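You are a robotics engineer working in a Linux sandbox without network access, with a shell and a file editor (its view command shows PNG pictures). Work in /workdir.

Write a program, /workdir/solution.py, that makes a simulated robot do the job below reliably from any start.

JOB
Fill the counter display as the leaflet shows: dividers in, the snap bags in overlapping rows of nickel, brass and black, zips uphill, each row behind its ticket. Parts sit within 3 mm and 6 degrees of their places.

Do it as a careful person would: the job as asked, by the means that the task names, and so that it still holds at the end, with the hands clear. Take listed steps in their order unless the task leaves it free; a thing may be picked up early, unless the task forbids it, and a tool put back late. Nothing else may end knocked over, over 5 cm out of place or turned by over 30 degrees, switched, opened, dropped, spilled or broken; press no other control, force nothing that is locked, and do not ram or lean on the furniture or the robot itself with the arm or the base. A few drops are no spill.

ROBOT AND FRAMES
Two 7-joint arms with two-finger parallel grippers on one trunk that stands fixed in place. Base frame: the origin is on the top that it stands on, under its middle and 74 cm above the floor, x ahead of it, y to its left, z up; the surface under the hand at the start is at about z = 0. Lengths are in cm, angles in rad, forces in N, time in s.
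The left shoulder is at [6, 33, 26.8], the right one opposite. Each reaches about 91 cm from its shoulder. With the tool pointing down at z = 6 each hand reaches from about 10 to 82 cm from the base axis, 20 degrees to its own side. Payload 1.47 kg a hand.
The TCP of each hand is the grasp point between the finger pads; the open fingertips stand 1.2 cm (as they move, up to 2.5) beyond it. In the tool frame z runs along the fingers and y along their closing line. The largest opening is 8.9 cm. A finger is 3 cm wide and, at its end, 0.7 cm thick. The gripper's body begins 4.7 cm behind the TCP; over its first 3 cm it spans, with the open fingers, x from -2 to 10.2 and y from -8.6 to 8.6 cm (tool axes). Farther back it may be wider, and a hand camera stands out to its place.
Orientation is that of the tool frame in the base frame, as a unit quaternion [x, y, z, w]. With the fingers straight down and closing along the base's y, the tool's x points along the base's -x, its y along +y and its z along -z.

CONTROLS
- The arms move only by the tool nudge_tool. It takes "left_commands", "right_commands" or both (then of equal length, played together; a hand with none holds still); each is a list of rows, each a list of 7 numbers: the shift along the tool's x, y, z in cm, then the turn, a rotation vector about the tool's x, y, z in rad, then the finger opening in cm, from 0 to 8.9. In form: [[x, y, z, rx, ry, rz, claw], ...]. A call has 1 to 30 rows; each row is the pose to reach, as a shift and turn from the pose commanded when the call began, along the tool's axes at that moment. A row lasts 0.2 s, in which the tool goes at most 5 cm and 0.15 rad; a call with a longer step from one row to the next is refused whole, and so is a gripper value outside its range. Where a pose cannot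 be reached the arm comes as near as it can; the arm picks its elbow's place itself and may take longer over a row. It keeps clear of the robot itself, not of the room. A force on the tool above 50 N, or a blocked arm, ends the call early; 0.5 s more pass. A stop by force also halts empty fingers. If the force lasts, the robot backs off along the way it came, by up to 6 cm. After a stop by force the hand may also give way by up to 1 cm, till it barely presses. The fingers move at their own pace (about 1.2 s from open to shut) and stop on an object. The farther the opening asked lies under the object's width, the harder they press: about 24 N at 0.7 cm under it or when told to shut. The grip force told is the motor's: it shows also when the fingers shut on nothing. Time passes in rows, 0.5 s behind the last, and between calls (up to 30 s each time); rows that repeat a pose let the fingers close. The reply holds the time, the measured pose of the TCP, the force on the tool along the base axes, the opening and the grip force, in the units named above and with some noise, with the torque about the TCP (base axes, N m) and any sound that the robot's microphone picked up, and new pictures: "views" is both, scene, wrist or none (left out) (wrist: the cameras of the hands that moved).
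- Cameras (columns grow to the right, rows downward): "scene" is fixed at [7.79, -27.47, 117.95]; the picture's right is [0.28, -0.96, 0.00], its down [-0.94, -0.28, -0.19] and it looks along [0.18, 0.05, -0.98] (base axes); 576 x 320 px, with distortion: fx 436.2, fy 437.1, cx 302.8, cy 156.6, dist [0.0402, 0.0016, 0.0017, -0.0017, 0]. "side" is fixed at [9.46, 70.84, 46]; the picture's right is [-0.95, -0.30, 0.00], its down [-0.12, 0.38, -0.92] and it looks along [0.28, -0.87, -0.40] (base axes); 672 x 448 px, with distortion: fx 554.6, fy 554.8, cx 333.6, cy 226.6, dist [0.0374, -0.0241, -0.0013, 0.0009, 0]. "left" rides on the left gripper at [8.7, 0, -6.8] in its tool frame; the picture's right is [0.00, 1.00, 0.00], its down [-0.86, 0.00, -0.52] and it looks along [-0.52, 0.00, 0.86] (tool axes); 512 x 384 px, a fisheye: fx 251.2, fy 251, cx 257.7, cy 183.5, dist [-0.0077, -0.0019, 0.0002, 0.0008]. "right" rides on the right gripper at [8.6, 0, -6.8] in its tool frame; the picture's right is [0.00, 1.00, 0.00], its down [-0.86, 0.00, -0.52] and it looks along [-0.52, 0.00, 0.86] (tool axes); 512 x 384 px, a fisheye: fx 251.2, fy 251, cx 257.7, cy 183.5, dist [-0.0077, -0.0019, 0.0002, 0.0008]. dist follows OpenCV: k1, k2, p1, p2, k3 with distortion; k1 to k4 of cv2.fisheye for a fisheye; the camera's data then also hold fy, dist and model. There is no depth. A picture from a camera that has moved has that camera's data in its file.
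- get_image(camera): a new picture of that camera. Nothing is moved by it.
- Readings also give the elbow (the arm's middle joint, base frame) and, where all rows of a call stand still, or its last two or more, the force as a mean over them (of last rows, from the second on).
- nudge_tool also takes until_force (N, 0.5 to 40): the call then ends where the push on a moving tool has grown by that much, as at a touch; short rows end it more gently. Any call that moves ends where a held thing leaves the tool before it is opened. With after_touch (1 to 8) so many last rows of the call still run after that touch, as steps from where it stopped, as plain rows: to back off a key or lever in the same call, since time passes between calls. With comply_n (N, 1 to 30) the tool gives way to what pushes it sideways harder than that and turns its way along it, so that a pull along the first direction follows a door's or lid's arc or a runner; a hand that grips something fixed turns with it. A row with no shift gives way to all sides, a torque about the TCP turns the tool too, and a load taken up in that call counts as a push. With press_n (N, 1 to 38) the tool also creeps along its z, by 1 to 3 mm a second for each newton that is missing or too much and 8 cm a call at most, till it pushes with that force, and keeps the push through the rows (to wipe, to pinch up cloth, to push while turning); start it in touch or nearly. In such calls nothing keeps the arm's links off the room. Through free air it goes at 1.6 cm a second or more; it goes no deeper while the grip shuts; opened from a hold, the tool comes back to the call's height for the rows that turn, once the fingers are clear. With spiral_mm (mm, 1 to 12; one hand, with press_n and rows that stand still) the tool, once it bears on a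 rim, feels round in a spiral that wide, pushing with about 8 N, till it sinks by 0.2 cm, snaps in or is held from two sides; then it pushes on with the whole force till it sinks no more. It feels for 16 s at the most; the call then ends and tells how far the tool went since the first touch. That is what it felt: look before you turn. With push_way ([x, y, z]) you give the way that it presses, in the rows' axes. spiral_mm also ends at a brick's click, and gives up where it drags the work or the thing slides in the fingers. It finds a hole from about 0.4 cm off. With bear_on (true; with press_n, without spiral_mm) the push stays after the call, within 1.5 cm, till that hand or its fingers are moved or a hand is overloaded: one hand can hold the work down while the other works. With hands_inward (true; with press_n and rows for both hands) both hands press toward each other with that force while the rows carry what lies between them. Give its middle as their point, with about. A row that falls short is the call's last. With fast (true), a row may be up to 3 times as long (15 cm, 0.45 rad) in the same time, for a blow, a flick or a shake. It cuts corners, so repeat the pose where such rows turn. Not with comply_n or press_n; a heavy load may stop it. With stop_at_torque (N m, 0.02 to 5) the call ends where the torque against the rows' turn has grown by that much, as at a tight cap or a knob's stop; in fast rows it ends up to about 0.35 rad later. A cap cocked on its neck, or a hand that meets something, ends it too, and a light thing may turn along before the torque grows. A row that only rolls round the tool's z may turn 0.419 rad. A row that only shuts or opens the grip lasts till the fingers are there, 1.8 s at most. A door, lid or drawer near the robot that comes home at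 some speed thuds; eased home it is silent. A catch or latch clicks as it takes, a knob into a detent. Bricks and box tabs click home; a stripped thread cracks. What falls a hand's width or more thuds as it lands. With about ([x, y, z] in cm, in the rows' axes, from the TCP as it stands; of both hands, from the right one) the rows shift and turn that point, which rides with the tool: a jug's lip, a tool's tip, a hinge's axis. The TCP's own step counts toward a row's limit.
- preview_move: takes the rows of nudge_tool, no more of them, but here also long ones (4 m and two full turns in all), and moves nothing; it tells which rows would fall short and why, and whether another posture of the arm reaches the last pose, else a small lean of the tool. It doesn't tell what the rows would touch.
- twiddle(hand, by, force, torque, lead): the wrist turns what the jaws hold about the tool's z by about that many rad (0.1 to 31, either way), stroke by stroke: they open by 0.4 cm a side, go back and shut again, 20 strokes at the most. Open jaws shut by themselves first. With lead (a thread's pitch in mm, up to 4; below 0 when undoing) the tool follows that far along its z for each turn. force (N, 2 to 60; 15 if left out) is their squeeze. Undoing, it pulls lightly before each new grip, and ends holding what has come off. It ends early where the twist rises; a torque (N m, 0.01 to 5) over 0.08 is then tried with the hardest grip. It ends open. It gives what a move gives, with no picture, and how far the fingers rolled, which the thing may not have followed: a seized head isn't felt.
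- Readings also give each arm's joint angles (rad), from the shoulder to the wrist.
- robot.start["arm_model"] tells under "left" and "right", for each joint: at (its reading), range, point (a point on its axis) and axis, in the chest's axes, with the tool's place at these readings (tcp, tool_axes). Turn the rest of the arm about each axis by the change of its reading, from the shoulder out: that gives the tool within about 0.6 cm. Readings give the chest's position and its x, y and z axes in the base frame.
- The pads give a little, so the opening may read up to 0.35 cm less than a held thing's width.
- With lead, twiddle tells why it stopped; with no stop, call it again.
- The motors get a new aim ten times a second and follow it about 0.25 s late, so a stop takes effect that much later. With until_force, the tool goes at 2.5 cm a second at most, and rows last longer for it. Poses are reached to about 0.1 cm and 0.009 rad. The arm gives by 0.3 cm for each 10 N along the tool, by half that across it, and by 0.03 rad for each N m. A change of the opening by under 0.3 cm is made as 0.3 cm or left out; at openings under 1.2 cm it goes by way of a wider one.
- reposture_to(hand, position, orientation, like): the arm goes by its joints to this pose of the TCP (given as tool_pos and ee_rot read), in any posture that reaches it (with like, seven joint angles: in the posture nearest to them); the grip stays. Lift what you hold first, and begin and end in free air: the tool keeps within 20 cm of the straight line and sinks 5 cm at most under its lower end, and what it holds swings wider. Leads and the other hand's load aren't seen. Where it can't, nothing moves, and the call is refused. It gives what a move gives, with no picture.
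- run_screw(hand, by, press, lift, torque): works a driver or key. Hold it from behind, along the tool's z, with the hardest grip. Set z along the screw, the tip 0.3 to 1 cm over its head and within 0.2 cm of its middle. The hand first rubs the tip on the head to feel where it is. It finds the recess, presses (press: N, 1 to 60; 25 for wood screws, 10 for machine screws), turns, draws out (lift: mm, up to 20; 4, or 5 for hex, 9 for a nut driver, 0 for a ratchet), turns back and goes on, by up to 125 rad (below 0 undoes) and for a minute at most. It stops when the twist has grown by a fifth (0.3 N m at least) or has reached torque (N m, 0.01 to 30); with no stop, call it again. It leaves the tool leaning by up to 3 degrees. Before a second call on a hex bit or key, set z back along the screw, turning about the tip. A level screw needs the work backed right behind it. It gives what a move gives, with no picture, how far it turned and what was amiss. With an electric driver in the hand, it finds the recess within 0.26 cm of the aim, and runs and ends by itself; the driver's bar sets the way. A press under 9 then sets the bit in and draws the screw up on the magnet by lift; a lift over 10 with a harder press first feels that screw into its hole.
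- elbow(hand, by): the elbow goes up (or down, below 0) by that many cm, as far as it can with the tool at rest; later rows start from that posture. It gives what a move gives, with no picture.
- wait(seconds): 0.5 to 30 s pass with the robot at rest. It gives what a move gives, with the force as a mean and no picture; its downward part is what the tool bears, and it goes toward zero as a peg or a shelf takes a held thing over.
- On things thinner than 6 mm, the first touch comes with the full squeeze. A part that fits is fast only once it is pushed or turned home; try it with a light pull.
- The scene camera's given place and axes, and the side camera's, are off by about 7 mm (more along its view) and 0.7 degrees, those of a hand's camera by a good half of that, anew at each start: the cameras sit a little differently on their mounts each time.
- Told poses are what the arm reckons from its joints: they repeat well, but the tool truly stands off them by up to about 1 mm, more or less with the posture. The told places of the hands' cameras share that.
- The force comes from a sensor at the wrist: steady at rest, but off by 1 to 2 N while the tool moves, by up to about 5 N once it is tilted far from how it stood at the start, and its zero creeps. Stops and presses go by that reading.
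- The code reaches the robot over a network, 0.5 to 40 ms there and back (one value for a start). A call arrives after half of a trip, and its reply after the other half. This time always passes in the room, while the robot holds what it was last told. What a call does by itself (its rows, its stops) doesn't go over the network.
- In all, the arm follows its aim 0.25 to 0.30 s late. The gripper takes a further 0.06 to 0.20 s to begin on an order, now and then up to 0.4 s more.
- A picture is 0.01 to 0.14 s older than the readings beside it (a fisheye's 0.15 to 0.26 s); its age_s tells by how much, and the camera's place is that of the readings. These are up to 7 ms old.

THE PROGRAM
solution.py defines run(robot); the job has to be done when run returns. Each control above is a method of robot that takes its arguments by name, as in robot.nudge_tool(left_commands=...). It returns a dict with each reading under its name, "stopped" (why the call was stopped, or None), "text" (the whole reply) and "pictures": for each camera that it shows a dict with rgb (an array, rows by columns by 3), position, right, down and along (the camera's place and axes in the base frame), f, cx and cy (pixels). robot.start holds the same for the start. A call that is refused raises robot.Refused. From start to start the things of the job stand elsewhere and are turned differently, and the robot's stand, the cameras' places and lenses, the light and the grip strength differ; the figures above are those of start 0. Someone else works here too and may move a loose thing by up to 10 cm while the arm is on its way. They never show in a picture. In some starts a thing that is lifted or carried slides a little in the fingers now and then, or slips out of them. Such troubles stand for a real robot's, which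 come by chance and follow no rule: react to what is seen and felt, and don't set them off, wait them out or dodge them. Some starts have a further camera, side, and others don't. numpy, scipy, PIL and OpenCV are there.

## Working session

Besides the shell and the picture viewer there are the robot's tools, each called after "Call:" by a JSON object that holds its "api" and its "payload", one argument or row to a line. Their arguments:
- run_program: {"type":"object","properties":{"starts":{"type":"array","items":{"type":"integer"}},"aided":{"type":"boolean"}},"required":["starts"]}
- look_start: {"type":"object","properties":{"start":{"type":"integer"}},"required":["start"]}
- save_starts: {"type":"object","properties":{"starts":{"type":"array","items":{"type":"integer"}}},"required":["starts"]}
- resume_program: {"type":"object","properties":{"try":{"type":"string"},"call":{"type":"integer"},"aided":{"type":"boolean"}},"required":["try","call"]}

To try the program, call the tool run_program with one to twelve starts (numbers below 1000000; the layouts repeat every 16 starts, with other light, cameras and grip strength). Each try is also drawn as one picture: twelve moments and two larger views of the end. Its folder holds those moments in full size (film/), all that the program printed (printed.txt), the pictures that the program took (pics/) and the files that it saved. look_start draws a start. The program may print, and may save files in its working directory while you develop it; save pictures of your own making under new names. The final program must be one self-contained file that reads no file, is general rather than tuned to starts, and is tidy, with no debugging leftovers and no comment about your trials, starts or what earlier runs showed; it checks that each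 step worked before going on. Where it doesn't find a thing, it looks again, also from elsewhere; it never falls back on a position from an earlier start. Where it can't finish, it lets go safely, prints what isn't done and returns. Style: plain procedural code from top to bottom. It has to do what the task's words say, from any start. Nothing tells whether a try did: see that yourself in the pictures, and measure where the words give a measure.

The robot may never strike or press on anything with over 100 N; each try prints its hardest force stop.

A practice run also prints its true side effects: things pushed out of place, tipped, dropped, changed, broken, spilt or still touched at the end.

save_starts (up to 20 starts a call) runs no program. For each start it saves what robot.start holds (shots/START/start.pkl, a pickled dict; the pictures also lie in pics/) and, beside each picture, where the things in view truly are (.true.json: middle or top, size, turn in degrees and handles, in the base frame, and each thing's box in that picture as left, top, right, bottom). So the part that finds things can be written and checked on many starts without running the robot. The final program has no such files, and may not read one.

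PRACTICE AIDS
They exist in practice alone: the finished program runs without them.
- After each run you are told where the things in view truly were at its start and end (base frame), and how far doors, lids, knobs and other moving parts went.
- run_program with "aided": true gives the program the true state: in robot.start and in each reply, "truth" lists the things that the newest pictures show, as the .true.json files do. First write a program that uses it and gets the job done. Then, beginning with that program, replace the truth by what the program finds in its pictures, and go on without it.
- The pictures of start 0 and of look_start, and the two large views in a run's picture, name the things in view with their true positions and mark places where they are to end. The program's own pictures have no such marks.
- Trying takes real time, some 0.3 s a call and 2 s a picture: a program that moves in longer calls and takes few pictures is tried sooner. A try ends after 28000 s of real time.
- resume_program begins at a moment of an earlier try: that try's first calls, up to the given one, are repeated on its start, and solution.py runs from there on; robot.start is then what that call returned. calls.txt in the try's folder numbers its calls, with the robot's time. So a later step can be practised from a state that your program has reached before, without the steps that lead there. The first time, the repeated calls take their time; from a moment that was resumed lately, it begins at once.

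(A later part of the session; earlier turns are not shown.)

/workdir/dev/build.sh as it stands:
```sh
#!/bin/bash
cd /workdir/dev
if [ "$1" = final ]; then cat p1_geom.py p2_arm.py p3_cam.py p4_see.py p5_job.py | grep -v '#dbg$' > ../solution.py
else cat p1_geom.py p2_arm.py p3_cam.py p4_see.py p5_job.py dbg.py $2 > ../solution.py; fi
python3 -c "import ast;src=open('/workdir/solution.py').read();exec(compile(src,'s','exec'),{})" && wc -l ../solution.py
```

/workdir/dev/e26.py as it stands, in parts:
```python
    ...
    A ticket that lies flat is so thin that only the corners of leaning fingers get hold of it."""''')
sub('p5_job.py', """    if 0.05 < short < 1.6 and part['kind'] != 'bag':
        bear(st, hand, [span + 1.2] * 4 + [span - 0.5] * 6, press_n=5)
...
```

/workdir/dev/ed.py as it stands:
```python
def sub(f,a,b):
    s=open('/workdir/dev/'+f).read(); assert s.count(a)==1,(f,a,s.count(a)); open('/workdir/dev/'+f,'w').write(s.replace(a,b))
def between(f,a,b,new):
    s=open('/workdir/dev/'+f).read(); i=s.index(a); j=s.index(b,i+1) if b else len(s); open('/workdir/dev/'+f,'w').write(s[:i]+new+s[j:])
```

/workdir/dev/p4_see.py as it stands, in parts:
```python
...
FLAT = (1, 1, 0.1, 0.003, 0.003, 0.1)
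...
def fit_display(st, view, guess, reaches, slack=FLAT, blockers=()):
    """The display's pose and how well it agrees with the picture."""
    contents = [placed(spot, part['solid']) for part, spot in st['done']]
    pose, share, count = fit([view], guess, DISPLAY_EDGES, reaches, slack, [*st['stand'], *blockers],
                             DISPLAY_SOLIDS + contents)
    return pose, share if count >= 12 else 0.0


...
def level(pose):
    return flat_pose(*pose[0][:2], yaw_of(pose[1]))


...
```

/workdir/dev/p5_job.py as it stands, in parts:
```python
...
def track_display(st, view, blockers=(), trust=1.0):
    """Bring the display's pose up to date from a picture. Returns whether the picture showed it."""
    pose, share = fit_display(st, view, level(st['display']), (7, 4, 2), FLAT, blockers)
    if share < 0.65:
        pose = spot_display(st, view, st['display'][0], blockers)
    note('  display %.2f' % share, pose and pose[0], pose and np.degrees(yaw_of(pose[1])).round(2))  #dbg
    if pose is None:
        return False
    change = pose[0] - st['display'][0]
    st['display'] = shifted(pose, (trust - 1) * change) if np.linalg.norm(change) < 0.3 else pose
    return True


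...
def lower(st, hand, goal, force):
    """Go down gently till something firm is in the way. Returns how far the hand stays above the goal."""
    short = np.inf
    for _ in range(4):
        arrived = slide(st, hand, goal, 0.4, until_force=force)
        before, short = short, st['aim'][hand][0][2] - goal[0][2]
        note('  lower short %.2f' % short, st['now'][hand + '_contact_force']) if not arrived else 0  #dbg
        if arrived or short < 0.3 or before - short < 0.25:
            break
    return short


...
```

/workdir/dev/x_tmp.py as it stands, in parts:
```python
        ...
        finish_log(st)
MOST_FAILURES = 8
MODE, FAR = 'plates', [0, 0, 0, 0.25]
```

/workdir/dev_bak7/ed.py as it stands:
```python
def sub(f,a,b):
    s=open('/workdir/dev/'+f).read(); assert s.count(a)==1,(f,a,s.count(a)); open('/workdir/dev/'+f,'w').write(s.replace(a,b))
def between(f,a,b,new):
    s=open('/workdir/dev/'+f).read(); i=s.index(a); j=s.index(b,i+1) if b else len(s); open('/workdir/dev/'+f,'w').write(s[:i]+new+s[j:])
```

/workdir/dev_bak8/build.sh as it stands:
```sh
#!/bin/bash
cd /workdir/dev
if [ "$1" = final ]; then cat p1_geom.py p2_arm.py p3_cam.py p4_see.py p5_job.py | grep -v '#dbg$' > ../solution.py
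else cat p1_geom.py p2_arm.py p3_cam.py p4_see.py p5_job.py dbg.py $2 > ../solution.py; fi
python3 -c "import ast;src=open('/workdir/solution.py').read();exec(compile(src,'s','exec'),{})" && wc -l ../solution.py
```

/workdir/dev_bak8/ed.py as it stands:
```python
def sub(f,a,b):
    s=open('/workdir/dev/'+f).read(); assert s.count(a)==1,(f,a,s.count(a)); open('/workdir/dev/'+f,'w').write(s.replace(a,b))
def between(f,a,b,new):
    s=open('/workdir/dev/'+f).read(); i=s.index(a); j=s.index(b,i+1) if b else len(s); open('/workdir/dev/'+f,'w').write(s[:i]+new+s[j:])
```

```bash
cd /workdir; cat > dev/e27.py <<'E'
from ed import *
sub('p5_job.py', """    pose, share = fit_display(st, view, level(st['display']), (7, 4, 2), FLAT, blockers)
    if share < 0.65:
""", """    fits = [fit_display(st, view, level(st['display']), reaches, FLAT, blockers) for reaches in ((3, 2), (7, 4, 2))]
    pose, share = max(fits, key=lambda f: f[1])
    if share < 0.72:
""")
sub('p5_job.py', """    short = np.inf
    for _ in range(4):
        arrived""", """    short = np.inf
    while True:
        arrived""")
sub('p5_job.py', """before - short < 0.25:
            break
    return short""", """before - short < 0.25:
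            return short""")
E
cd dev; python3 e27.py; cd ..; awk -F'[][|]' '$2>=18' runs/031_start108/notes.txt | sed -E 's/ +/ /g' | grep -v route | cut -c1-175 | tail -n +8 | head -90
```

```text
[21|144] flap 0.005 0.043 shine 0.95
[21|144] brass bag at [31.08 -0.10 0.00] plan ('right', array([-0.00, -0.19, -0.98]), array([ 0.86, 0.11, 0.00, 2.28, 0.16, 0.90, -2.51]))
[22|153] pile 0.68 [30.98 -0.06 0.00] err [-0.14 -0.91] 3.5
[22|158] lower short 0.14 [0.7, 2.1, 0.7]
[22|159] gripped 4.56 10.3 [0.3, -0.3, 2.6]
[22|159] STOP nudge_tool stopped in row 3 (right hand): the held thing left the tool; the commanded pose is now the measured one
[22|160] SETBACK the brass bag slipped out of the fingers
[22|160] SLIP brass bag tool [31.53 -0.03 4.27] lifts 4
[22|160] after scene [('brass snap bag', [22.8, 18.9, 0.9], -68.0, 1), ('brass snap bag', [28.4, -0.1, 0.9], -80.0, 1), ('brass snap bag', [19.0, -31.6, 0.9], 68.0, 1)]
[22|160] after right [('brass snap bag', [22.8, 18.9, 0.9], -68.0, 1), ('brass snap bag', [28.4, -0.1, 0.9], -80.0, 1), ('brass snap bag', [19.0, -31.6, 0.9], 68.0, 1)]
[23|164] stray? ['0.84 (28,-0)', '0.08 (23,16)']
[25|171] stray level 0.97 [27.42 -0.18 1.00] 103.0
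[26|175] pile 0.74 [27.57 -0.19 0.00] err [-0.06 -0.84] 0.5
[26|175] flap 0.014 0.038 shine 0.81
[26|175] brass bag at [27.57 -0.19 0.00] plan ('right', array([-0.00, -0.19, -0.98]), array([ 0.92, 0.05, 0.00, 2.35, 0.17, 0.89, -2.52]))
[27|185] pile 0.69 [27.51 -0.15 0.00] err [-0.11 -0.89] 2.5
[27|191] gripped 4.76 17.4 [0.3, -0.3, 0.6]
[28|199] display 1.00 [ 39.01 -17.71 0.02] 86.83
[28|203] lower short 0.01 [0.2, -0.3, -0.1]
[29|207] display 1.00 [ 39.00 -17.73 0.00] 86.78
[29|207] misfit 0.47 [0.05 0.70 0.00] [ 0.00 0.00 -1.00] TRUE [0.03 6.51 3.20] yaw 0 tilt 22
[29|207] guesses black bag ['0.89 (23,-45)', '0.84 (41,16)', '0.84 (17,4)', '0.64 (14,-11)', '0.60 (35,8)']
[30|211] pile 0.65 [40.60 16.40 0.00] err [ 0.06 -1.02] 0.0
[30|211] flap 0.008 0.040 shine 0.43
[30|211] black bag at [40.60 16.40 0.00] plan ('right', array([ 0.00, -0.19, -0.98]), array([0.93, 0.73, 0.00, 1.33, 0.09, 1.25, 0.44]))
[31|217] pile 0.60 [40.67 16.38 0.00] err [ 0.11 -0.97] 1.0
[31|223] gripped 4.76 16.7 [0.1, -0.1, 0.5]
[32|232] display 1.00 [ 39.01 -17.84 -0.01] 86.91
[33|239] display 1.00 [ 38.98 -17.76 0.03] 86.75
[33|239] misfit 0.54 [0.15 0.10 0.00] [-0.00 0.00 3.00] TRUE [8.14 6.57 3.20] yaw 0 tilt 22
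[33|239] guesses nickel bag ['0.93 (15,-11)', '0.91 (35,8)', '0.59 (23,-44)', '0.54 (17,4)', '0.44 (34,34)']
[34|242] pile 0.69 [ 14.02 -11.39 0.00] err [ 0.07 -1.00] -0.5
[34|242] flap 0.008 0.075 shine 1.00
[34|242] nickel bag at [ 14.02 -11.39 0.00] plan ('right', array([-0.00, -0.19, -0.98]), array([ 1.11, -0.52, 0.00, 2.89, 0.15, 0.93, -2.56]))
[35|246] pile 0.61 [ 13.91 -11.50 0.00] err [ 0.12 -1.15] 0.5
[35|252] gripped 4.76 17.5 [0.2, -0.5, 3.5]
[36|260] display 1.00 [ 38.98 -17.60 -0.01] 86.68
[36|264] lower short 0.09 [1.2, 0.3, 0.5]
[37|269] display 0.97 [ 39.00 -17.63 -0.01] 86.65
[37|269] misfit 0.45 [-0.35 0.55 -0.00] [ 0.00 -0.00 1.00] TRUE [-8.36 0.71 3.20] yaw 0 tilt 22
[37|269] guesses brass bag ['0.91 (20,-32)', '0.88 (22,19)']
[38|273] pile 0.73 [21.98 18.59 0.00] err [-0.02 -0.88] 2.5
[38|273] flap -0.003 0.043 shine 0.97
[38|273] brass bag at [21.98 18.59 0.00] plan ('right', array([-0.00, -0.19, -0.98]), array([ 1.21, 0.48, 0.00, 1.75, 0.15, 1.05, -2.44]))
[39|281] pile 0.61 [21.89 18.66 0.00] err [-0.12 -0.93] 1.5
[39|288] gripped 4.8 17.1 [0.2, 0.3, 0.4]
[40|296] display 1.00 [ 38.93 -17.70 0.04] 86.81
[41|304] display 0.97 [ 38.97 -17.68 0.01] 86.77
[41|304] misfit 0.51 [0.05 0.65 0.00] [-0.00 0.00 4.00] TRUE [-0.04 0.70 3.20] yaw 0 tilt 22
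[41|304] guesses black bag ['0.89 (23,-44)', '0.85 (17,4)', '0.60 (35,8)']
[42|309] pile 0.69 [16.61 3.95 0.00] err [-0.02 -0.92] -1.5
[42|309] flap 0.005 0.074 shine 0.42
[42|309] black bag at [16.61 3.95 0.00] plan ('right', array([ 0.00, -0.19, -0.98]), array([1.21, 0.00, 0.00, 2.41, 0.21, 0.85, 0.79]))
[43|316] pile 0.53 [16.59 3.84 0.00] err [ 0.07 -0.97] -2.5
[43|323] gripped 4.76 17.0 [0.7, -0.1, 0.3]
[44|332] display 1.00 [ 38.93 -17.72 0.02] 86.77
[45|340] display 0.97 [ 38.93 -17.74 0.00] 86.71
[45|340] misfit 0.49 [0.15 0.05 0.00] [-0.00 -0.00 3.00] TRUE [8.26 0.88 3.20] yaw 0 tilt 22
[45|340] guesses nickel bag ['0.91 (35,8)', '0.59 (23,-45)']
[46|343] pile 0.73 [34.72 7.91 0.00] err [ 0.00 -1.09] 0.0
[46|343] flap -0.002 0.050 shine 1.12
[46|343] nickel bag at [34.72 7.91 0.00] plan ('right', array([-0.00, -0.19, -0.98]), array([ 0.89, 0.33, 0.00, 1.97, 0.20, 0.95, -2.27]))
[47|346] pile 0.64 [34.61 7.82 0.00] err [ 0.10 -1.19] -1.0
[47|353] gripped 4.76 16.9 [0.3, 0.2, 0.2]
[48|361] display 0.95 [ 38.98 -17.55 -0.03] 86.49
[49|368] display 0.89 [ 38.89 -17.63 -0.03] 86.79
[49|368] misfit 0.45 [0.30 0.35 0.00] [ 0.00 -0.00 1.00] TRUE [-8.23 -5.07 3.20] yaw 1 tilt 21
[49|368] guesses brass bag ['0.90 (20,-32)']
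[50|374] pile 0.69 [ 19.87 -31.99 0.00] err [-0.04 -0.96] 1.5
[50|374] flap 0.061 0.001 shine 0.80
[50|374] brass bag at [ 19.87 -31.99 0.00] plan None
[51|379] REFUSED reposture_to it found no way there; nothing moved [ 0.76 -0.32 0.00 2.68 0.34 1.14 -2.58] [-1.13 -0.72 0.78 2.91 -2.50 -0.90 2.57] [ 19.87 -31.99 10.05]
[51|383] REFUSED reposture_to it found no way there; nothing moved [-0.18 -0.52 0.38 2.80 -1.08 0.13 -0.01] [-1.13 -0.72 0.78 2.91 -2.50 -0.90 2.57] [ 19.87 -31.99 10.05]
[51|385] REFUSED reposture_to it found no way there; nothing moved [-0.65 -0.63 0.59 2.85 -1.79 -0.39 1.29] [-1.13 -0.72 0.78 2.91 -2.50 -0.90 2.57] [ 19.87 -31.99 10.05]
[51|386] REFUSED reposture_to it found no way there; nothing moved [-0.90 -0.68 0.68 2.89 -2.14 -0.65 1.92] [-1.13 -0.72 0.78 2.91 -2.50 -0.90 2.57] [ 19.87 -31.99 10.05]
[51|389] SETBACK the right hand can't get there
[52|396] pile 0.70 [ 19.77 -32.05 0.00] err [-0.13 -0.88] -0.5
[52|396] flap 0.060 0.006 shine 0.85
[52|396] brass bag at [ 19.77 -32.05 0.00] plan None
[52|413] lower short 0.63 [0.1, 0.2, 0.3]
[52|414] lower short 0.64 [-0.2, -0.3, 1.2]
[52|414] drag [2.49 6.01 0.00] [ 0.05 -0.01 -0.16] [0.0, 0.1, 5.3]
[52|418] dragged [-0.2, -0.7, 4.6]
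[53|424] pile 0.71 [ 22.24 -26.13 0.00] err [ 0.01 -0.91] 3.5
[53|424] flap 0.062 -0.013 shine 0.85
[53|424] brass bag at [ 22.24 -26.13 0.00] plan ('right', array([ 0.00, 0.00, -1.00]), array([ 1.68, -0.59, -0.94, 2.78, 2.50, -0.84, 1.62]))
[53|431] SETBACK the right hand can't get there
[54|437] pile 0.69 [ 22.29 -26.12 0.00] err [ 0.04 -0.94] -0.5
[54|437] flap 0.063 -0.023 shine 0.97
[54|437] brass bag at [ 22.29 -26.12 0.00] plan ('right', array([-0.00, -0.19, -0.98]), array([ 1.50, -0.50, -0.53, 2.88, 2.50, -0.77, -1.25]))
```

```bash
cd /workdir; awk -F'[][|]' '$2>=54' runs/031_start108/notes.txt | sed -E 's/ +/ /g' | grep -v route | cut -c1-175 | tail -n +4 | head -40; ls runs/031_start108/film | head -20
```

```text
[54|450] lower short 0.64 [0.1, 0.0, 0.2]
[54|451] lower short 0.63 [0.4, -0.4, 0.9]
[54|452] drag [0.00 6.50 0.00] [-0.01 -0.05 -0.17] [-0.1, -1.5, 5.5]
[54|455] dragged [0.0, -1.6, 4.7]
[54|457] GAVE UP no brass bag can be found and brought to its place
00_0s.png
01_20s.png
02_44s.png
03_66s.png
04_90s.png
05_114s.png
06_157s.png
07_193s.png
08_243s.png
09_304s.png
10_379s.png
11_457s.png
```

View /workdir/runs/031_start108/film.png

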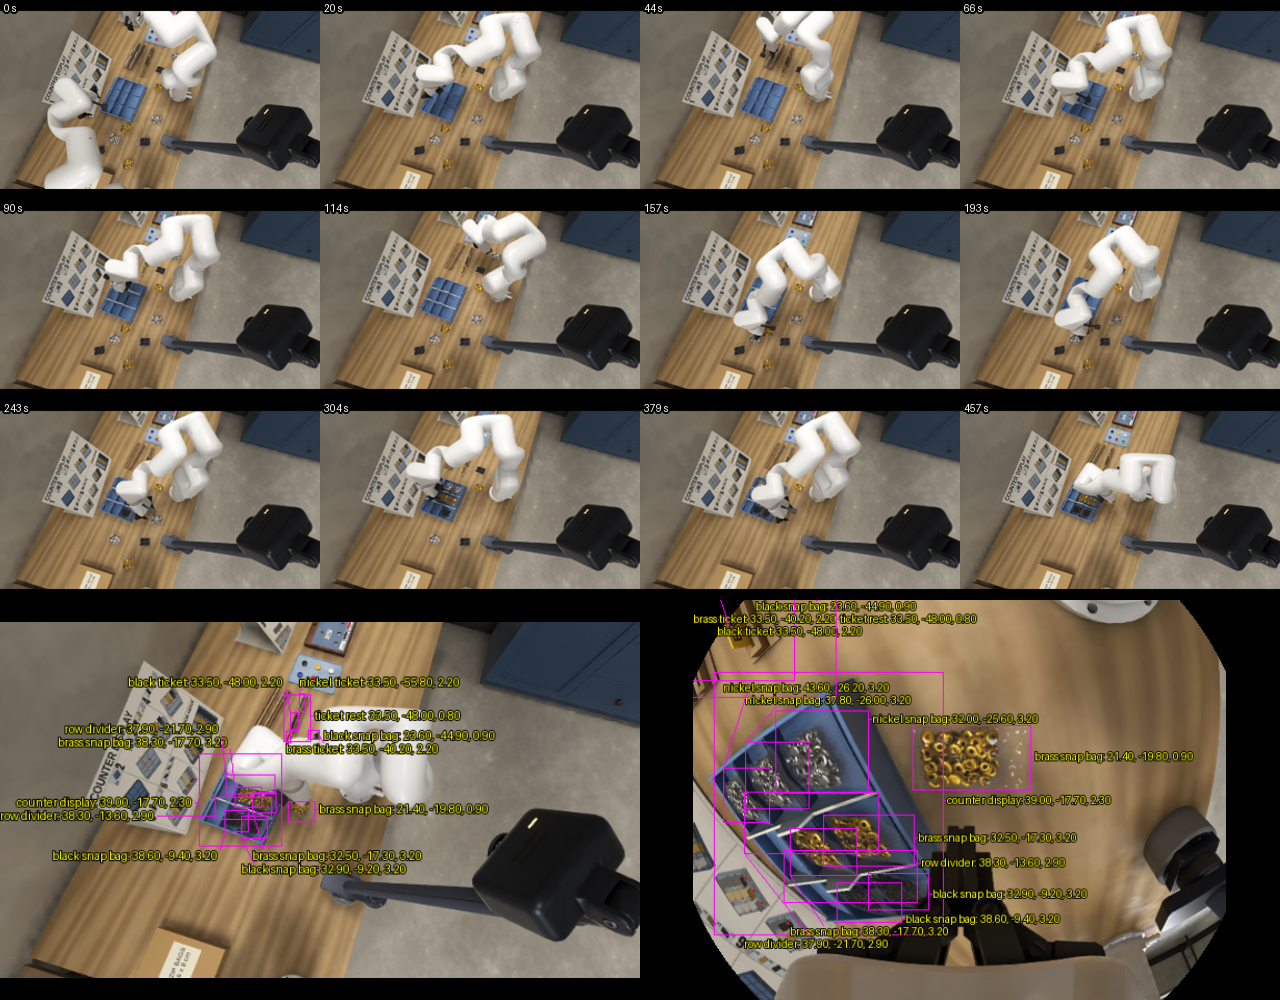

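```bash
cd /workdir; ls runs/031_start108; cat dev/t31.py; python3 - <<'E'
s=open('/workdir/dev/x_tmp.py').read()
s=s[:s.index('MOST_FAILURES = 8')]+"MOST_FAILURES = 10\nMODE, FAR = 'bags', [0, 0.4, 0.8, 1.0]\n"
open('/workdir/dev/x_tmp.py','w').write(s)
E
dev/build.sh dev x_tmp.py
```

```text
calls.txt
film
film.png
log.pkl
notes.txt
pics
printed.txt
solution.py
st.pkl
import re,glob,sys,numpy as np
np.set_printoptions(suppress=True,precision=2,linewidth=200)
D={}
for f in sorted(sum([glob.glob('/workdir/runs/%s*/notes.txt'%a) for a in sys.argv[1:]],[])):
    kind=None
    for l in open(f):
        m=re.match(r"\[\d+\|\d+\] (.*) at \[.*plan",l)
        if m: kind=m.group(1)
        m=re.search(r"misfit (\S+) \[([^\]]*)\] \[([^\]]*)\] TRUE \[([^\]]*)\] yaw (\S+) tilt (\S+)",l)
        if m: D.setdefault(kind,[]).append([float(m.group(1)),*map(float,m.group(2).split()),*map(float,m.group(3).split()),*map(float,m.group(4).split()),float(m.group(5)),float(m.group(6))])
for k,v in D.items():
    v=np.array(v); print(k,len(v),'score',np.percentile(v[:,0],[0,5,50]),'x',np.percentile(v[:,1],[0,50,100]),'y',np.percentile(v[:,2],[0,5,50,95,100]),'yaw',np.percentile(v[:,6],[0,100]))
    if 'bag' in k:
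        ex=v[:,7]-{'n':-8.26,'r':0,'l':8.26}[k[0] if k[0]=='n' else k[1]]; ey=[min((y-t for t in (6.55,0.75,-5.05)),key=abs) for y in v[:,8]]
        print('   true ex',np.percentile(ex,[0,5,50,95,100]),'ey',np.percentile(ey,[0,5,50,95,100]),'yaw',np.percentile(v[:,10],[0,100]))
1889 ../solution.py
```

Call:
{"api": "run_program", "payload": {
  "starts": [139,140,141,142,143,144,147,152],
  "aided": true
}}

```text
start 139: the program ran to its end; ended at 1874 s after 1442 calls; force stops 0; side effects: none; picture: runs/039_start139/film.png
truly, at the start (base frame, cm): counter display middle [27.3, -20.2, 2.3], turned -84.0 degrees; nickel snap bag middle [13.3, -1.1, 0.9], turned -80.0 degrees; nickel snap bag middle [37.7, 7.2, 0.9], turned -93.0 degrees; nickel snap bag middle [16.1, -58.6, 0.9], turned -84.0 degrees; brass snap bag middle [18.3, 18.3, 0.9], turned 33.0 degrees; brass snap bag middle [30.3, -0.9, 0.9], turned -78.0 degrees; brass snap bag middle [23.8, -39.4, 0.9], turned -100.0 degrees; black snap bag middle [22.5, 7.1, 0.9], turned -90.0 degrees; black snap bag middle [42.9, 18.4, 0.9], turned -57.0 degrees; black snap bag middle [13.6, -48.2, 0.9], turned -70.0 degrees; row divider middle [47.1, -49.2, 2.7], turned -7.0 degrees; row divider middle [50.7, -49.7, 2.7], turned -7.0 degrees; nickel ticket middle [38.5, -55.6, 2.2], turned -77.0 degrees; brass ticket middle [35.0, -40.4, 2.2], turned -77.0 degrees; black ticket middle [36.8, -48.0, 2.2], turned -77.0 degrees; white snap cap middle [27.8, -72.6, 0.9], turned -90.0 degrees
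truly, at the end (base frame, cm): counter display middle [30.6, -17.0, 2.3], turned -94.0 degrees; nickel snap bag middle [37.8, -9.2, 3.2], turned -94.0 degrees; nickel snap bag middle [32.0, -8.9, 3.2], turned -94.0 degrees; nickel snap bag middle [26.2, -8.4, 3.2], turned -94.0 degrees; brass snap bag middle [15.9, 19.5, 0.9], turned 53.0 degrees; brass snap bag middle [37.2, -17.4, 3.2], turned -94.0 degrees; brass snap bag middle [25.7, -15.8, 3.2], turned -94.0 degrees; black snap bag middle [31.5, -15.7, 3.2], turned -94.0 degrees; black snap bag middle [30.8, -25.1, 3.2], turned -94.0 degrees; black snap bag middle [25.1, -23.5, 3.2], turned -94.0 degrees; row divider middle [31.9, -13.0, 2.9], turned 86.0 degrees; row divider middle [31.3, -21.1, 2.9], turned 86.0 degrees; nickel ticket middle [38.5, -55.6, 2.2], turned -77.0 degrees; brass ticket middle [35.0, -40.4, 2.2], turned -77.0 degrees; black ticket middle [36.8, -48.0, 2.2], turned -77.0 degrees; ticket rest middle [36.8, -48.0, 0.8], turned -77.0 degrees
real 2465 s, 172 pictures, 7 done

start 140: the program ran to its end; ended at 667 s after 480 calls; force stops 0; side effects: none; picture: runs/039_start140/film.png
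truly, at the start (base frame, cm): counter display middle [39.0, -17.7, 2.3], turned 87.0 degrees; nickel snap bag middle [14.9, -10.9, 0.9], turned -65.0 degrees; nickel snap bag middle [35.8, 7.8, 0.9], turned -96.0 degrees; nickel snap bag middle [16.4, -59.0, 0.9], turned -111.0 degrees; brass snap bag middle [22.8, 18.9, 0.9], turned -68.0 degrees; brass snap bag middle [31.9, -0.1, 0.9], turned -84.0 degrees; brass snap bag middle [19.0, -31.6, 0.9], turned 68.0 degrees; black snap bag middle [17.5, 4.2, 0.9], turned -73.0 degrees; black snap bag middle [41.5, 16.9, 0.9], turned -64.0 degrees; black snap bag middle [23.6, -44.9, 0.9], turned -97.0 degrees; row divider middle [41.6, -49.3, 2.7], turned -6.0 degrees; row divider middle [45.2, -49.7, 2.7], turned -6.0 degrees; nickel ticket middle [33.5, -55.8, 2.2], turned -90.0 degrees; brass ticket middle [33.5, -40.2, 2.2], turned -90.0 degrees; black ticket middle [33.5, -48.0, 2.2], turned -90.0 degrees; counter display leaflet middle [64.8, -20.3, 13.3], turned -83.0 degrees
truly, at the end (base frame, cm): counter display middle [39.0, -17.7, 2.3], turned 87.0 degrees; nickel snap bag middle [43.6, -26.2, 3.2], turned 87.0 degrees; nickel snap bag middle [37.8, -25.8, 3.2], turned 87.0 degrees; nickel snap bag middle [32.0, -25.5, 3.2], turned 87.0 degrees; brass snap bag middle [32.4, -17.2, 3.2], turned 87.0 degrees; brass snap bag middle [38.2, -17.7, 3.2], turned -93.0 degrees; brass snap bag middle [44.0, -17.9, 3.2], turned 87.0 degrees; black snap bag middle [32.8, -9.2, 3.2], turned 87.0 degrees; black snap bag middle [38.6, -9.4, 3.2], turned 87.0 degrees; black snap bag middle [44.4, -9.8, 3.2], turned 87.0 degrees; row divider middle [37.9, -21.7, 2.9], turned 87.0 degrees; row divider middle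 [38.3, -13.5, 2.9], turned 87.0 degrees; nickel ticket middle [33.5, -55.8, 2.2], turned -90.0 degrees; brass ticket middle [33.5, -40.2, 2.2], turned -90.0 degrees; black ticket middle [33.5, -48.0, 2.2], turned -90.0 degrees; counter display leaflet middle [64.8, -20.3, 13.3], turned -83.0 degrees
real 883 s, 74 pictures, 11 done

start 141: the program ran to its end; ended at 1129 s after 773 calls; force stops 0; side effects: none; picture: runs/039_start141/film.png
truly, at the start (base frame, cm): counter display middle [26.7, -21.3, 2.3], turned -95.0 degrees; nickel snap bag middle [22.8, -1.0, 0.9], turned -108.0 degrees; nickel snap bag middle [44.9, 9.7, 0.9], turned -84.0 degrees; nickel snap bag middle [13.3, -57.6, 0.9], turned -110.0 degrees; brass snap bag middle [23.8, 17.5, 0.9], turned -121.0 degrees; brass snap bag middle [34.4, 2.2, 0.9], turned 173.0 degrees; brass snap bag middle [20.5, -39.5, 0.9], turned -82.0 degrees; black snap bag middle [11.0, 5.5, 0.9], turned -76.0 degrees; black snap bag middle [40.2, 17.8, 0.9], turned -90.0 degrees; black snap bag middle [20.2, -47.6, 0.9], turned -86.0 degrees; row divider middle [40.7, -49.1, 2.7], turned -5.0 degrees; row divider middle [44.3, -49.4, 2.7], turned -5.0 degrees; nickel ticket middle [33.5, -55.8, 2.2], turned -90.0 degrees; brass ticket middle [33.5, -40.2, 2.2], turned -90.0 degrees; black ticket middle [33.5, -48.0, 2.2], turned -90.0 degrees; counter display leaflet middle [62.9, -26.7, 13.3], turned -97.0 degrees
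truly, at the end (base frame, cm): counter display middle [26.7, -21.3, 2.3], turned -95.0 degrees; nickel snap bag middle [34.4, -3.8, 0.9], turned -110.0 degrees; nickel snap bag middle [44.9, 9.7, 0.9], turned -84.0 degrees; nickel snap bag middle [33.9, -13.6, 3.2], turned -95.0 degrees; brass snap bag middle [23.8, 17.5, 0.9], turned -121.0 degrees; brass snap bag middle [33.2, -21.9, 3.2], turned -95.0 degrees; brass snap bag middle [27.4, -21.4, 3.2], turned -95.0 degrees; black snap bag middle [26.8, -29.6, 3.2], turned -95.0 degrees; black snap bag middle [28.0, -14.0, 3.2], turned -95.0 degrees; black snap bag middle [19.9, -48.9, 0.9], turned -113.0 degrees; row divider middle [27.9, -17.3, 2.9], turned 85.0 degrees; row divider middle [27.2, -25.4, 2.9], turned 85.0 degrees; nickel ticket middle [33.5, -55.8, 2.2], turned -90.0 degrees; brass ticket middle [33.5, -40.2, 2.2], turned -90.0 degrees; black ticket middle [33.5, -48.0, 2.2], turned -90.0 degrees; ticket rest middle [33.5, -48.0, 0.8], turned -90.0 degrees
real 1449 s, 125 pictures, 6 done

start 142: the program ran to its end; ended at 1354 s after 969 calls; force stops 0; side effects: none; picture: runs/039_start142/film.png
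truly, at the start (base frame, cm): counter display middle [29.9, -20.6, 2.3], turned -86.0 degrees; nickel snap bag middle [25.5, -0.7, 0.9], turned -37.0 degrees; nickel snap bag middle [36.8, 7.9, 0.9], turned -82.0 degrees; nickel snap bag middle [24.1, -58.1, 0.9], turned -108.0 degrees; brass snap bag middle [12.2, 5.5, 0.9], turned -70.0 degrees; brass snap bag middle [36.9, -2.2, 0.9], turned -81.0 degrees; brass snap bag middle [24.4, -40.1, 0.9], turned -84.0 degrees; black snap bag middle [24.8, 11.8, 0.9], turned -90.0 degrees; black snap bag middle [45.0, 19.4, 0.9], turned -87.0 degrees; black snap bag middle [22.7, -49.0, 0.9], turned -99.0 degrees; row divider middle [41.4, -50.1, 2.7], turned -2.0 degrees; row divider middle [45.0, -50.2, 2.7], turned -2.0 degrees; nickel ticket middle [33.6, -55.6, 2.2], turned -95.0 degrees; brass ticket middle [34.9, -40.1, 2.2], turned -95.0 degrees; black ticket middle [34.3, -47.9, 2.2], turned -95.0 degrees; counter display leaflet middle [62.9, -18.2, 13.3], turned -80.0 degrees
truly, at the end (base frame, cm): counter display middle [29.9, -20.6, 2.3], turned -86.0 degrees; nickel snap bag middle [35.7, -27.5, 3.5], turned -8.0 degrees; nickel snap bag middle [35.8, -12.1, 3.2], turned -86.0 degrees; nickel snap bag middle [30.0, -12.2, 3.2], turned -86.0 degrees; brass snap bag middle [30.7, -20.5, 3.2], turned -86.0 degrees; brass snap bag middle [36.5, -20.1, 3.2], turned -86.0 degrees; brass snap bag middle [24.9, -20.9, 3.2], turned -86.0 degrees; black snap bag middle [25.5, -29.0, 3.2], turned -86.0 degrees; black snap bag middle [31.3, -29.2, 3.2], turned -86.0 degrees; black snap bag middle [28.1, -51.6, 0.9], turned -102.0 degrees; row divider middle [31.1, -24.6, 2.9], turned 94.0 degrees; row divider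 middle [30.6, -16.5, 2.9], turned 94.0 degrees; nickel ticket middle [33.6, -55.6, 2.2], turned -95.0 degrees; brass ticket middle [34.9, -40.1, 2.2], turned -95.0 degrees; black ticket middle [34.3, -47.9, 2.2], turned -95.0 degrees; ticket rest middle [34.3, -47.9, 0.8], turned -95.0 degrees
real 1852 s, 163 pictures, 9 done

start 143: the program ran to its end; ended at 1628 s after 1074 calls; force stops 0; side effects: none; picture: runs/039_start143/film.png
truly, at the start (base frame, cm): counter display middle [36.6, -20.2, 2.3], turned 15.0 degrees; nickel snap bag middle [12.4, -10.8, 0.9], turned 56.0 degrees; nickel snap bag middle [46.9, 9.4, 0.9], turned -81.0 degrees; nickel snap bag middle [20.0, -57.3, 0.9], turned -75.0 degrees; brass snap bag middle [15.5, 16.8, 0.9], turned -96.0 degrees; brass snap bag middle [27.2, -1.1, 0.9], turned -80.0 degrees; brass snap bag middle [24.8, -41.4, 0.9], turned -89.0 degrees; black snap bag middle [15.0, 4.4, 0.9], turned -56.0 degrees; black snap bag middle [27.6, 16.0, 0.9], turned 121.0 degrees; black snap bag middle [19.6, -48.9, 0.9], turned -85.0 degrees; row divider middle [40.4, -47.5, 2.7], turned -6.0 degrees; row divider middle [44.0, -47.9, 2.7], turned -6.0 degrees; nickel ticket middle [33.5, -55.8, 2.2], turned -90.0 degrees; brass ticket middle [33.5, -40.2, 2.2], turned -90.0 degrees; black ticket middle [33.5, -48.0, 2.2], turned -90.0 degrees; counter display leaflet middle [65.8, -16.5, 13.3], turned -95.0 degrees
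truly, at the end (base frame, cm): counter display middle [36.5, -20.1, 2.3], turned 14.0 degrees; nickel snap bag middle [37.5, -21.3, 3.5], turned -159.0 degrees; nickel snap bag middle [31.6, -28.1, 3.5], turned -48.0 degrees; nickel snap bag middle [19.9, -57.9, 0.9], turned -86.0 degrees; brass snap bag middle [15.5, 16.8, 0.9], turned -96.0 degrees; brass snap bag middle [35.1, -13.8, 3.2], turned 14.0 degrees; brass snap bag middle [27.2, -40.8, 0.9], turned -88.0 degrees; black snap bag middle [42.9, -11.7, 3.2], turned 14.0 degrees; black snap bag middle [36.8, -18.6, 4.8], turned 126.0 degrees; black snap bag middle [19.2, -50.7, 0.9], turned -122.0 degrees; row divider middle [32.3, -20.3, 2.9], turned 14.0 degrees; row divider middle [40.3, -18.2, 2.9], turned 15.0 degrees; nickel ticket middle [33.5, -55.8, 2.2], turned -90.0 degrees; brass ticket middle [33.5, -40.2, 2.2], turned -90.0 degrees; black ticket middle [33.5, -48.0, 2.2], turned -90.0 degrees; divider rest middle [42.2, -47.7, 0.8], turned -96.0 degrees
real 2077 s, 188 pictures, 3 done

start 144: the program ran to its end; ended at 865 s after 619 calls; force stops 0; side effects: none; picture: runs/039_start144/film.png
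truly, at the start (base frame, cm): counter display middle [28.5, -19.9, 2.3], turned -80.0 degrees; nickel snap bag middle [22.3, 0.0, 0.9], turned -80.0 degrees; nickel snap bag middle [38.5, 9.4, 0.9], turned -94.0 degrees; nickel snap bag middle [15.8, -56.4, 0.9], turned -79.0 degrees; brass snap bag middle [24.5, 18.8, 0.9], turned -117.0 degrees; brass snap bag middle [37.9, 0.6, 0.9], turned -91.0 degrees; brass snap bag middle [25.9, -40.8, 0.9], turned 90.0 degrees; black snap bag middle [20.9, 9.1, 0.9], turned -74.0 degrees; black snap bag middle [44.1, 18.7, 0.9], turned -73.0 degrees; black snap bag middle [19.7, -47.9, 0.9], turned -93.0 degrees; row divider middle [49.6, -46.9, 2.7], turned -22.0 degrees; row divider middle [53.0, -48.3, 2.7], turned -22.0 degrees; nickel ticket middle [35.4, -55.9, 2.2], turned -98.0 degrees; brass ticket middle [37.6, -40.5, 2.2], turned -98.0 degrees; black ticket middle [36.5, -48.2, 2.2], turned -98.0 degrees; counter display leaflet middle [58.6, -11.0, 13.3], turned -98.0 degrees
truly, at the end (base frame, cm): counter display middle [28.6, -19.9, 2.3], turned -80.0 degrees; nickel snap bag middle [34.7, -0.6, 0.9], turned -83.0 degrees; nickel snap bag middle [38.4, 8.4, 0.9], turned -91.0 degrees; nickel snap bag middle [33.5, -10.6, 3.2], turned -80.0 degrees; brass snap bag middle [29.3, -19.7, 3.2], turned -80.0 degrees; brass snap bag middle [27.9, -12.3, 3.2], turned -80.0 degrees; brass snap bag middle [35.0, -18.8, 3.2], turned -80.0 degrees; black snap bag middle [36.5, -26.8, 3.2], turned -80.0 degrees; black snap bag middle [30.8, -27.9, 3.2], turned -80.0 degrees; black snap bag middle [19.7, -47.4, 0.9], turned -93.0 degrees; row divider middle [28.7, -15.7, 2.9], turned 100.0 degrees; row divider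 middle [30.2, -23.8, 2.9], turned 100.0 degrees; nickel ticket middle [35.4, -55.9, 2.2], turned -98.0 degrees; brass ticket middle [37.6, -40.5, 2.2], turned -98.0 degrees; black ticket middle [36.5, -48.2, 2.2], turned -98.0 degrees; ticket rest middle [36.5, -48.2, 0.8], turned -98.0 degrees
real 1131 s, 104 pictures, 7 done

start 147: the program ran to its end; ended at 719 s after 558 calls; force stops 0; side effects: none; picture: runs/039_start147/film.png
truly, at the start (base frame, cm): counter display middle [27.7, 55.5, 2.3], turned -99.0 degrees; nickel snap bag middle [19.0, 75.0, 0.9], turned -78.0 degrees; nickel snap bag middle [33.1, 82.4, 0.9], turned -85.0 degrees; nickel snap bag middle [5.1, 20.9, 0.9], turned 91.0 degrees; brass snap bag middle [11.8, 93.4, 0.9], turned -132.0 degrees; brass snap bag middle [34.1, 74.3, 0.9], turned -97.0 degrees; brass snap bag middle [19.8, 35.7, 0.9], turned -95.0 degrees; black snap bag middle [15.1, 83.0, 0.9], turned -94.0 degrees; black snap bag middle [41.9, 91.4, 0.9], turned 102.0 degrees; black snap bag middle [18.0, 26.2, 0.9], turned -106.0 degrees; row divider middle [35.4, 25.5, 2.7], turned 7.0 degrees; row divider middle [39.0, 26.0, 2.7], turned 7.0 degrees; nickel ticket middle [28.5, 19.2, 2.2], turned -90.0 degrees; brass ticket middle [28.5, 34.8, 2.2], turned -90.0 degrees; black ticket middle [28.5, 27.0, 2.2], turned -90.0 degrees; black snap cap middle [33.2, 2.4, 0.9], turned -90.0 degrees
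truly, at the end (base frame, cm): counter display middle [27.7, 55.5, 2.3], turned -99.0 degrees; nickel snap bag middle [24.0, 64.5, 3.2], turned -99.0 degrees; nickel snap bag middle [35.5, 62.8, 3.2], turned -99.0 degrees; nickel snap bag middle [29.7, 63.6, 3.2], turned -99.0 degrees; brass snap bag middle [34.1, 54.5, 3.2], turned -99.0 degrees; brass snap bag middle [28.3, 54.9, 3.2], turned -99.0 degrees; brass snap bag middle [28.8, 58.5, 5.0], turned 167.0 degrees; black snap bag middle [14.9, 84.9, 0.9], turned -72.0 degrees; black snap bag middle [32.8, 46.0, 3.2], turned -99.0 degrees; black snap bag middle [27.3, 48.6, 3.2], turned -99.0 degrees; row divider middle [27.9, 51.3, 2.9], turned 81.0 degrees; row divider middle [29.2, 59.5, 2.9], turned 81.0 degrees; nickel ticket middle [28.5, 19.2, 2.2], turned -90.0 degrees; brass ticket middle [28.5, 34.8, 2.2], turned -90.0 degrees; black ticket middle [28.5, 27.0, 2.2], turned -90.0 degrees; ticket rest middle [28.5, 27.0, 0.8], turned -90.0 degrees
real 937 s, 98 pictures, 9 done

start 152: the program ran to its end; ended at 786 s after 578 calls; force stops 0; side effects: none; picture: runs/039_start152/film.png
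truly, at the start (base frame, cm): counter display middle [36.7, -20.9, 2.3], turned -91.0 degrees; nickel snap bag middle [18.3, -1.3, 0.9], turned -85.0 degrees; nickel snap bag middle [40.8, 8.6, 0.9], turned -74.0 degrees; nickel snap bag middle [18.6, -57.1, 0.9], turned -85.0 degrees; brass snap bag middle [14.1, 18.1, 0.9], turned -65.0 degrees; brass snap bag middle [37.5, -2.7, 0.9], turned -85.0 degrees; brass snap bag middle [17.8, -30.7, 0.9], turned -91.0 degrees; black snap bag middle [25.5, 10.3, 0.9], turned -96.0 degrees; black snap bag middle [43.3, 19.3, 0.9], turned -114.0 degrees; black snap bag middle [24.4, -48.3, 0.9], turned -117.0 degrees; row divider middle [43.3, -49.6, 2.7], turned -23.0 degrees; row divider middle [46.7, -51.0, 2.7], turned -23.0 degrees; nickel ticket middle [33.5, -55.8, 2.2], turned -90.0 degrees; brass ticket middle [33.5, -40.2, 2.2], turned -90.0 degrees; black ticket middle [33.5, -48.0, 2.2], turned -90.0 degrees; white snap cap middle [27.8, -72.6, 0.9], turned -90.0 degrees
truly, at the end (base frame, cm): counter display middle [36.7, -20.9, 2.3], turned -91.0 degrees; nickel snap bag middle [37.6, -12.6, 3.2], turned -91.0 degrees; nickel snap bag middle [31.9, -12.6, 3.2], turned -92.0 degrees; nickel snap bag middle [43.5, -12.7, 3.2], turned -91.0 degrees; brass snap bag middle [31.7, -20.6, 3.2], turned 89.0 degrees; brass snap bag middle [43.3, -20.9, 3.2], turned -91.0 degrees; brass snap bag middle [37.5, -20.9, 3.2], turned -91.0 degrees; black snap bag middle [21.0, -20.6, 1.2], turned -82.0 degrees; black snap bag middle [37.3, -29.1, 3.2], turned -91.0 degrees; black snap bag middle [43.1, -29.1, 3.2], turned -91.0 degrees; row divider middle [37.6, -25.0, 2.9], turned 89.0 degrees; row divider middle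 [37.7, -16.8, 2.9], turned 89.0 degrees; nickel ticket middle [33.5, -55.8, 2.2], turned -90.0 degrees; brass ticket middle [33.5, -40.2, 2.2], turned -90.0 degrees; black ticket middle [33.5, -48.0, 2.2], turned -90.0 degrees; cloth fence middle [14.5, 83.0, 0.5], turned -90.0 degrees
real 1006 s, 115 pictures, 10 done
```

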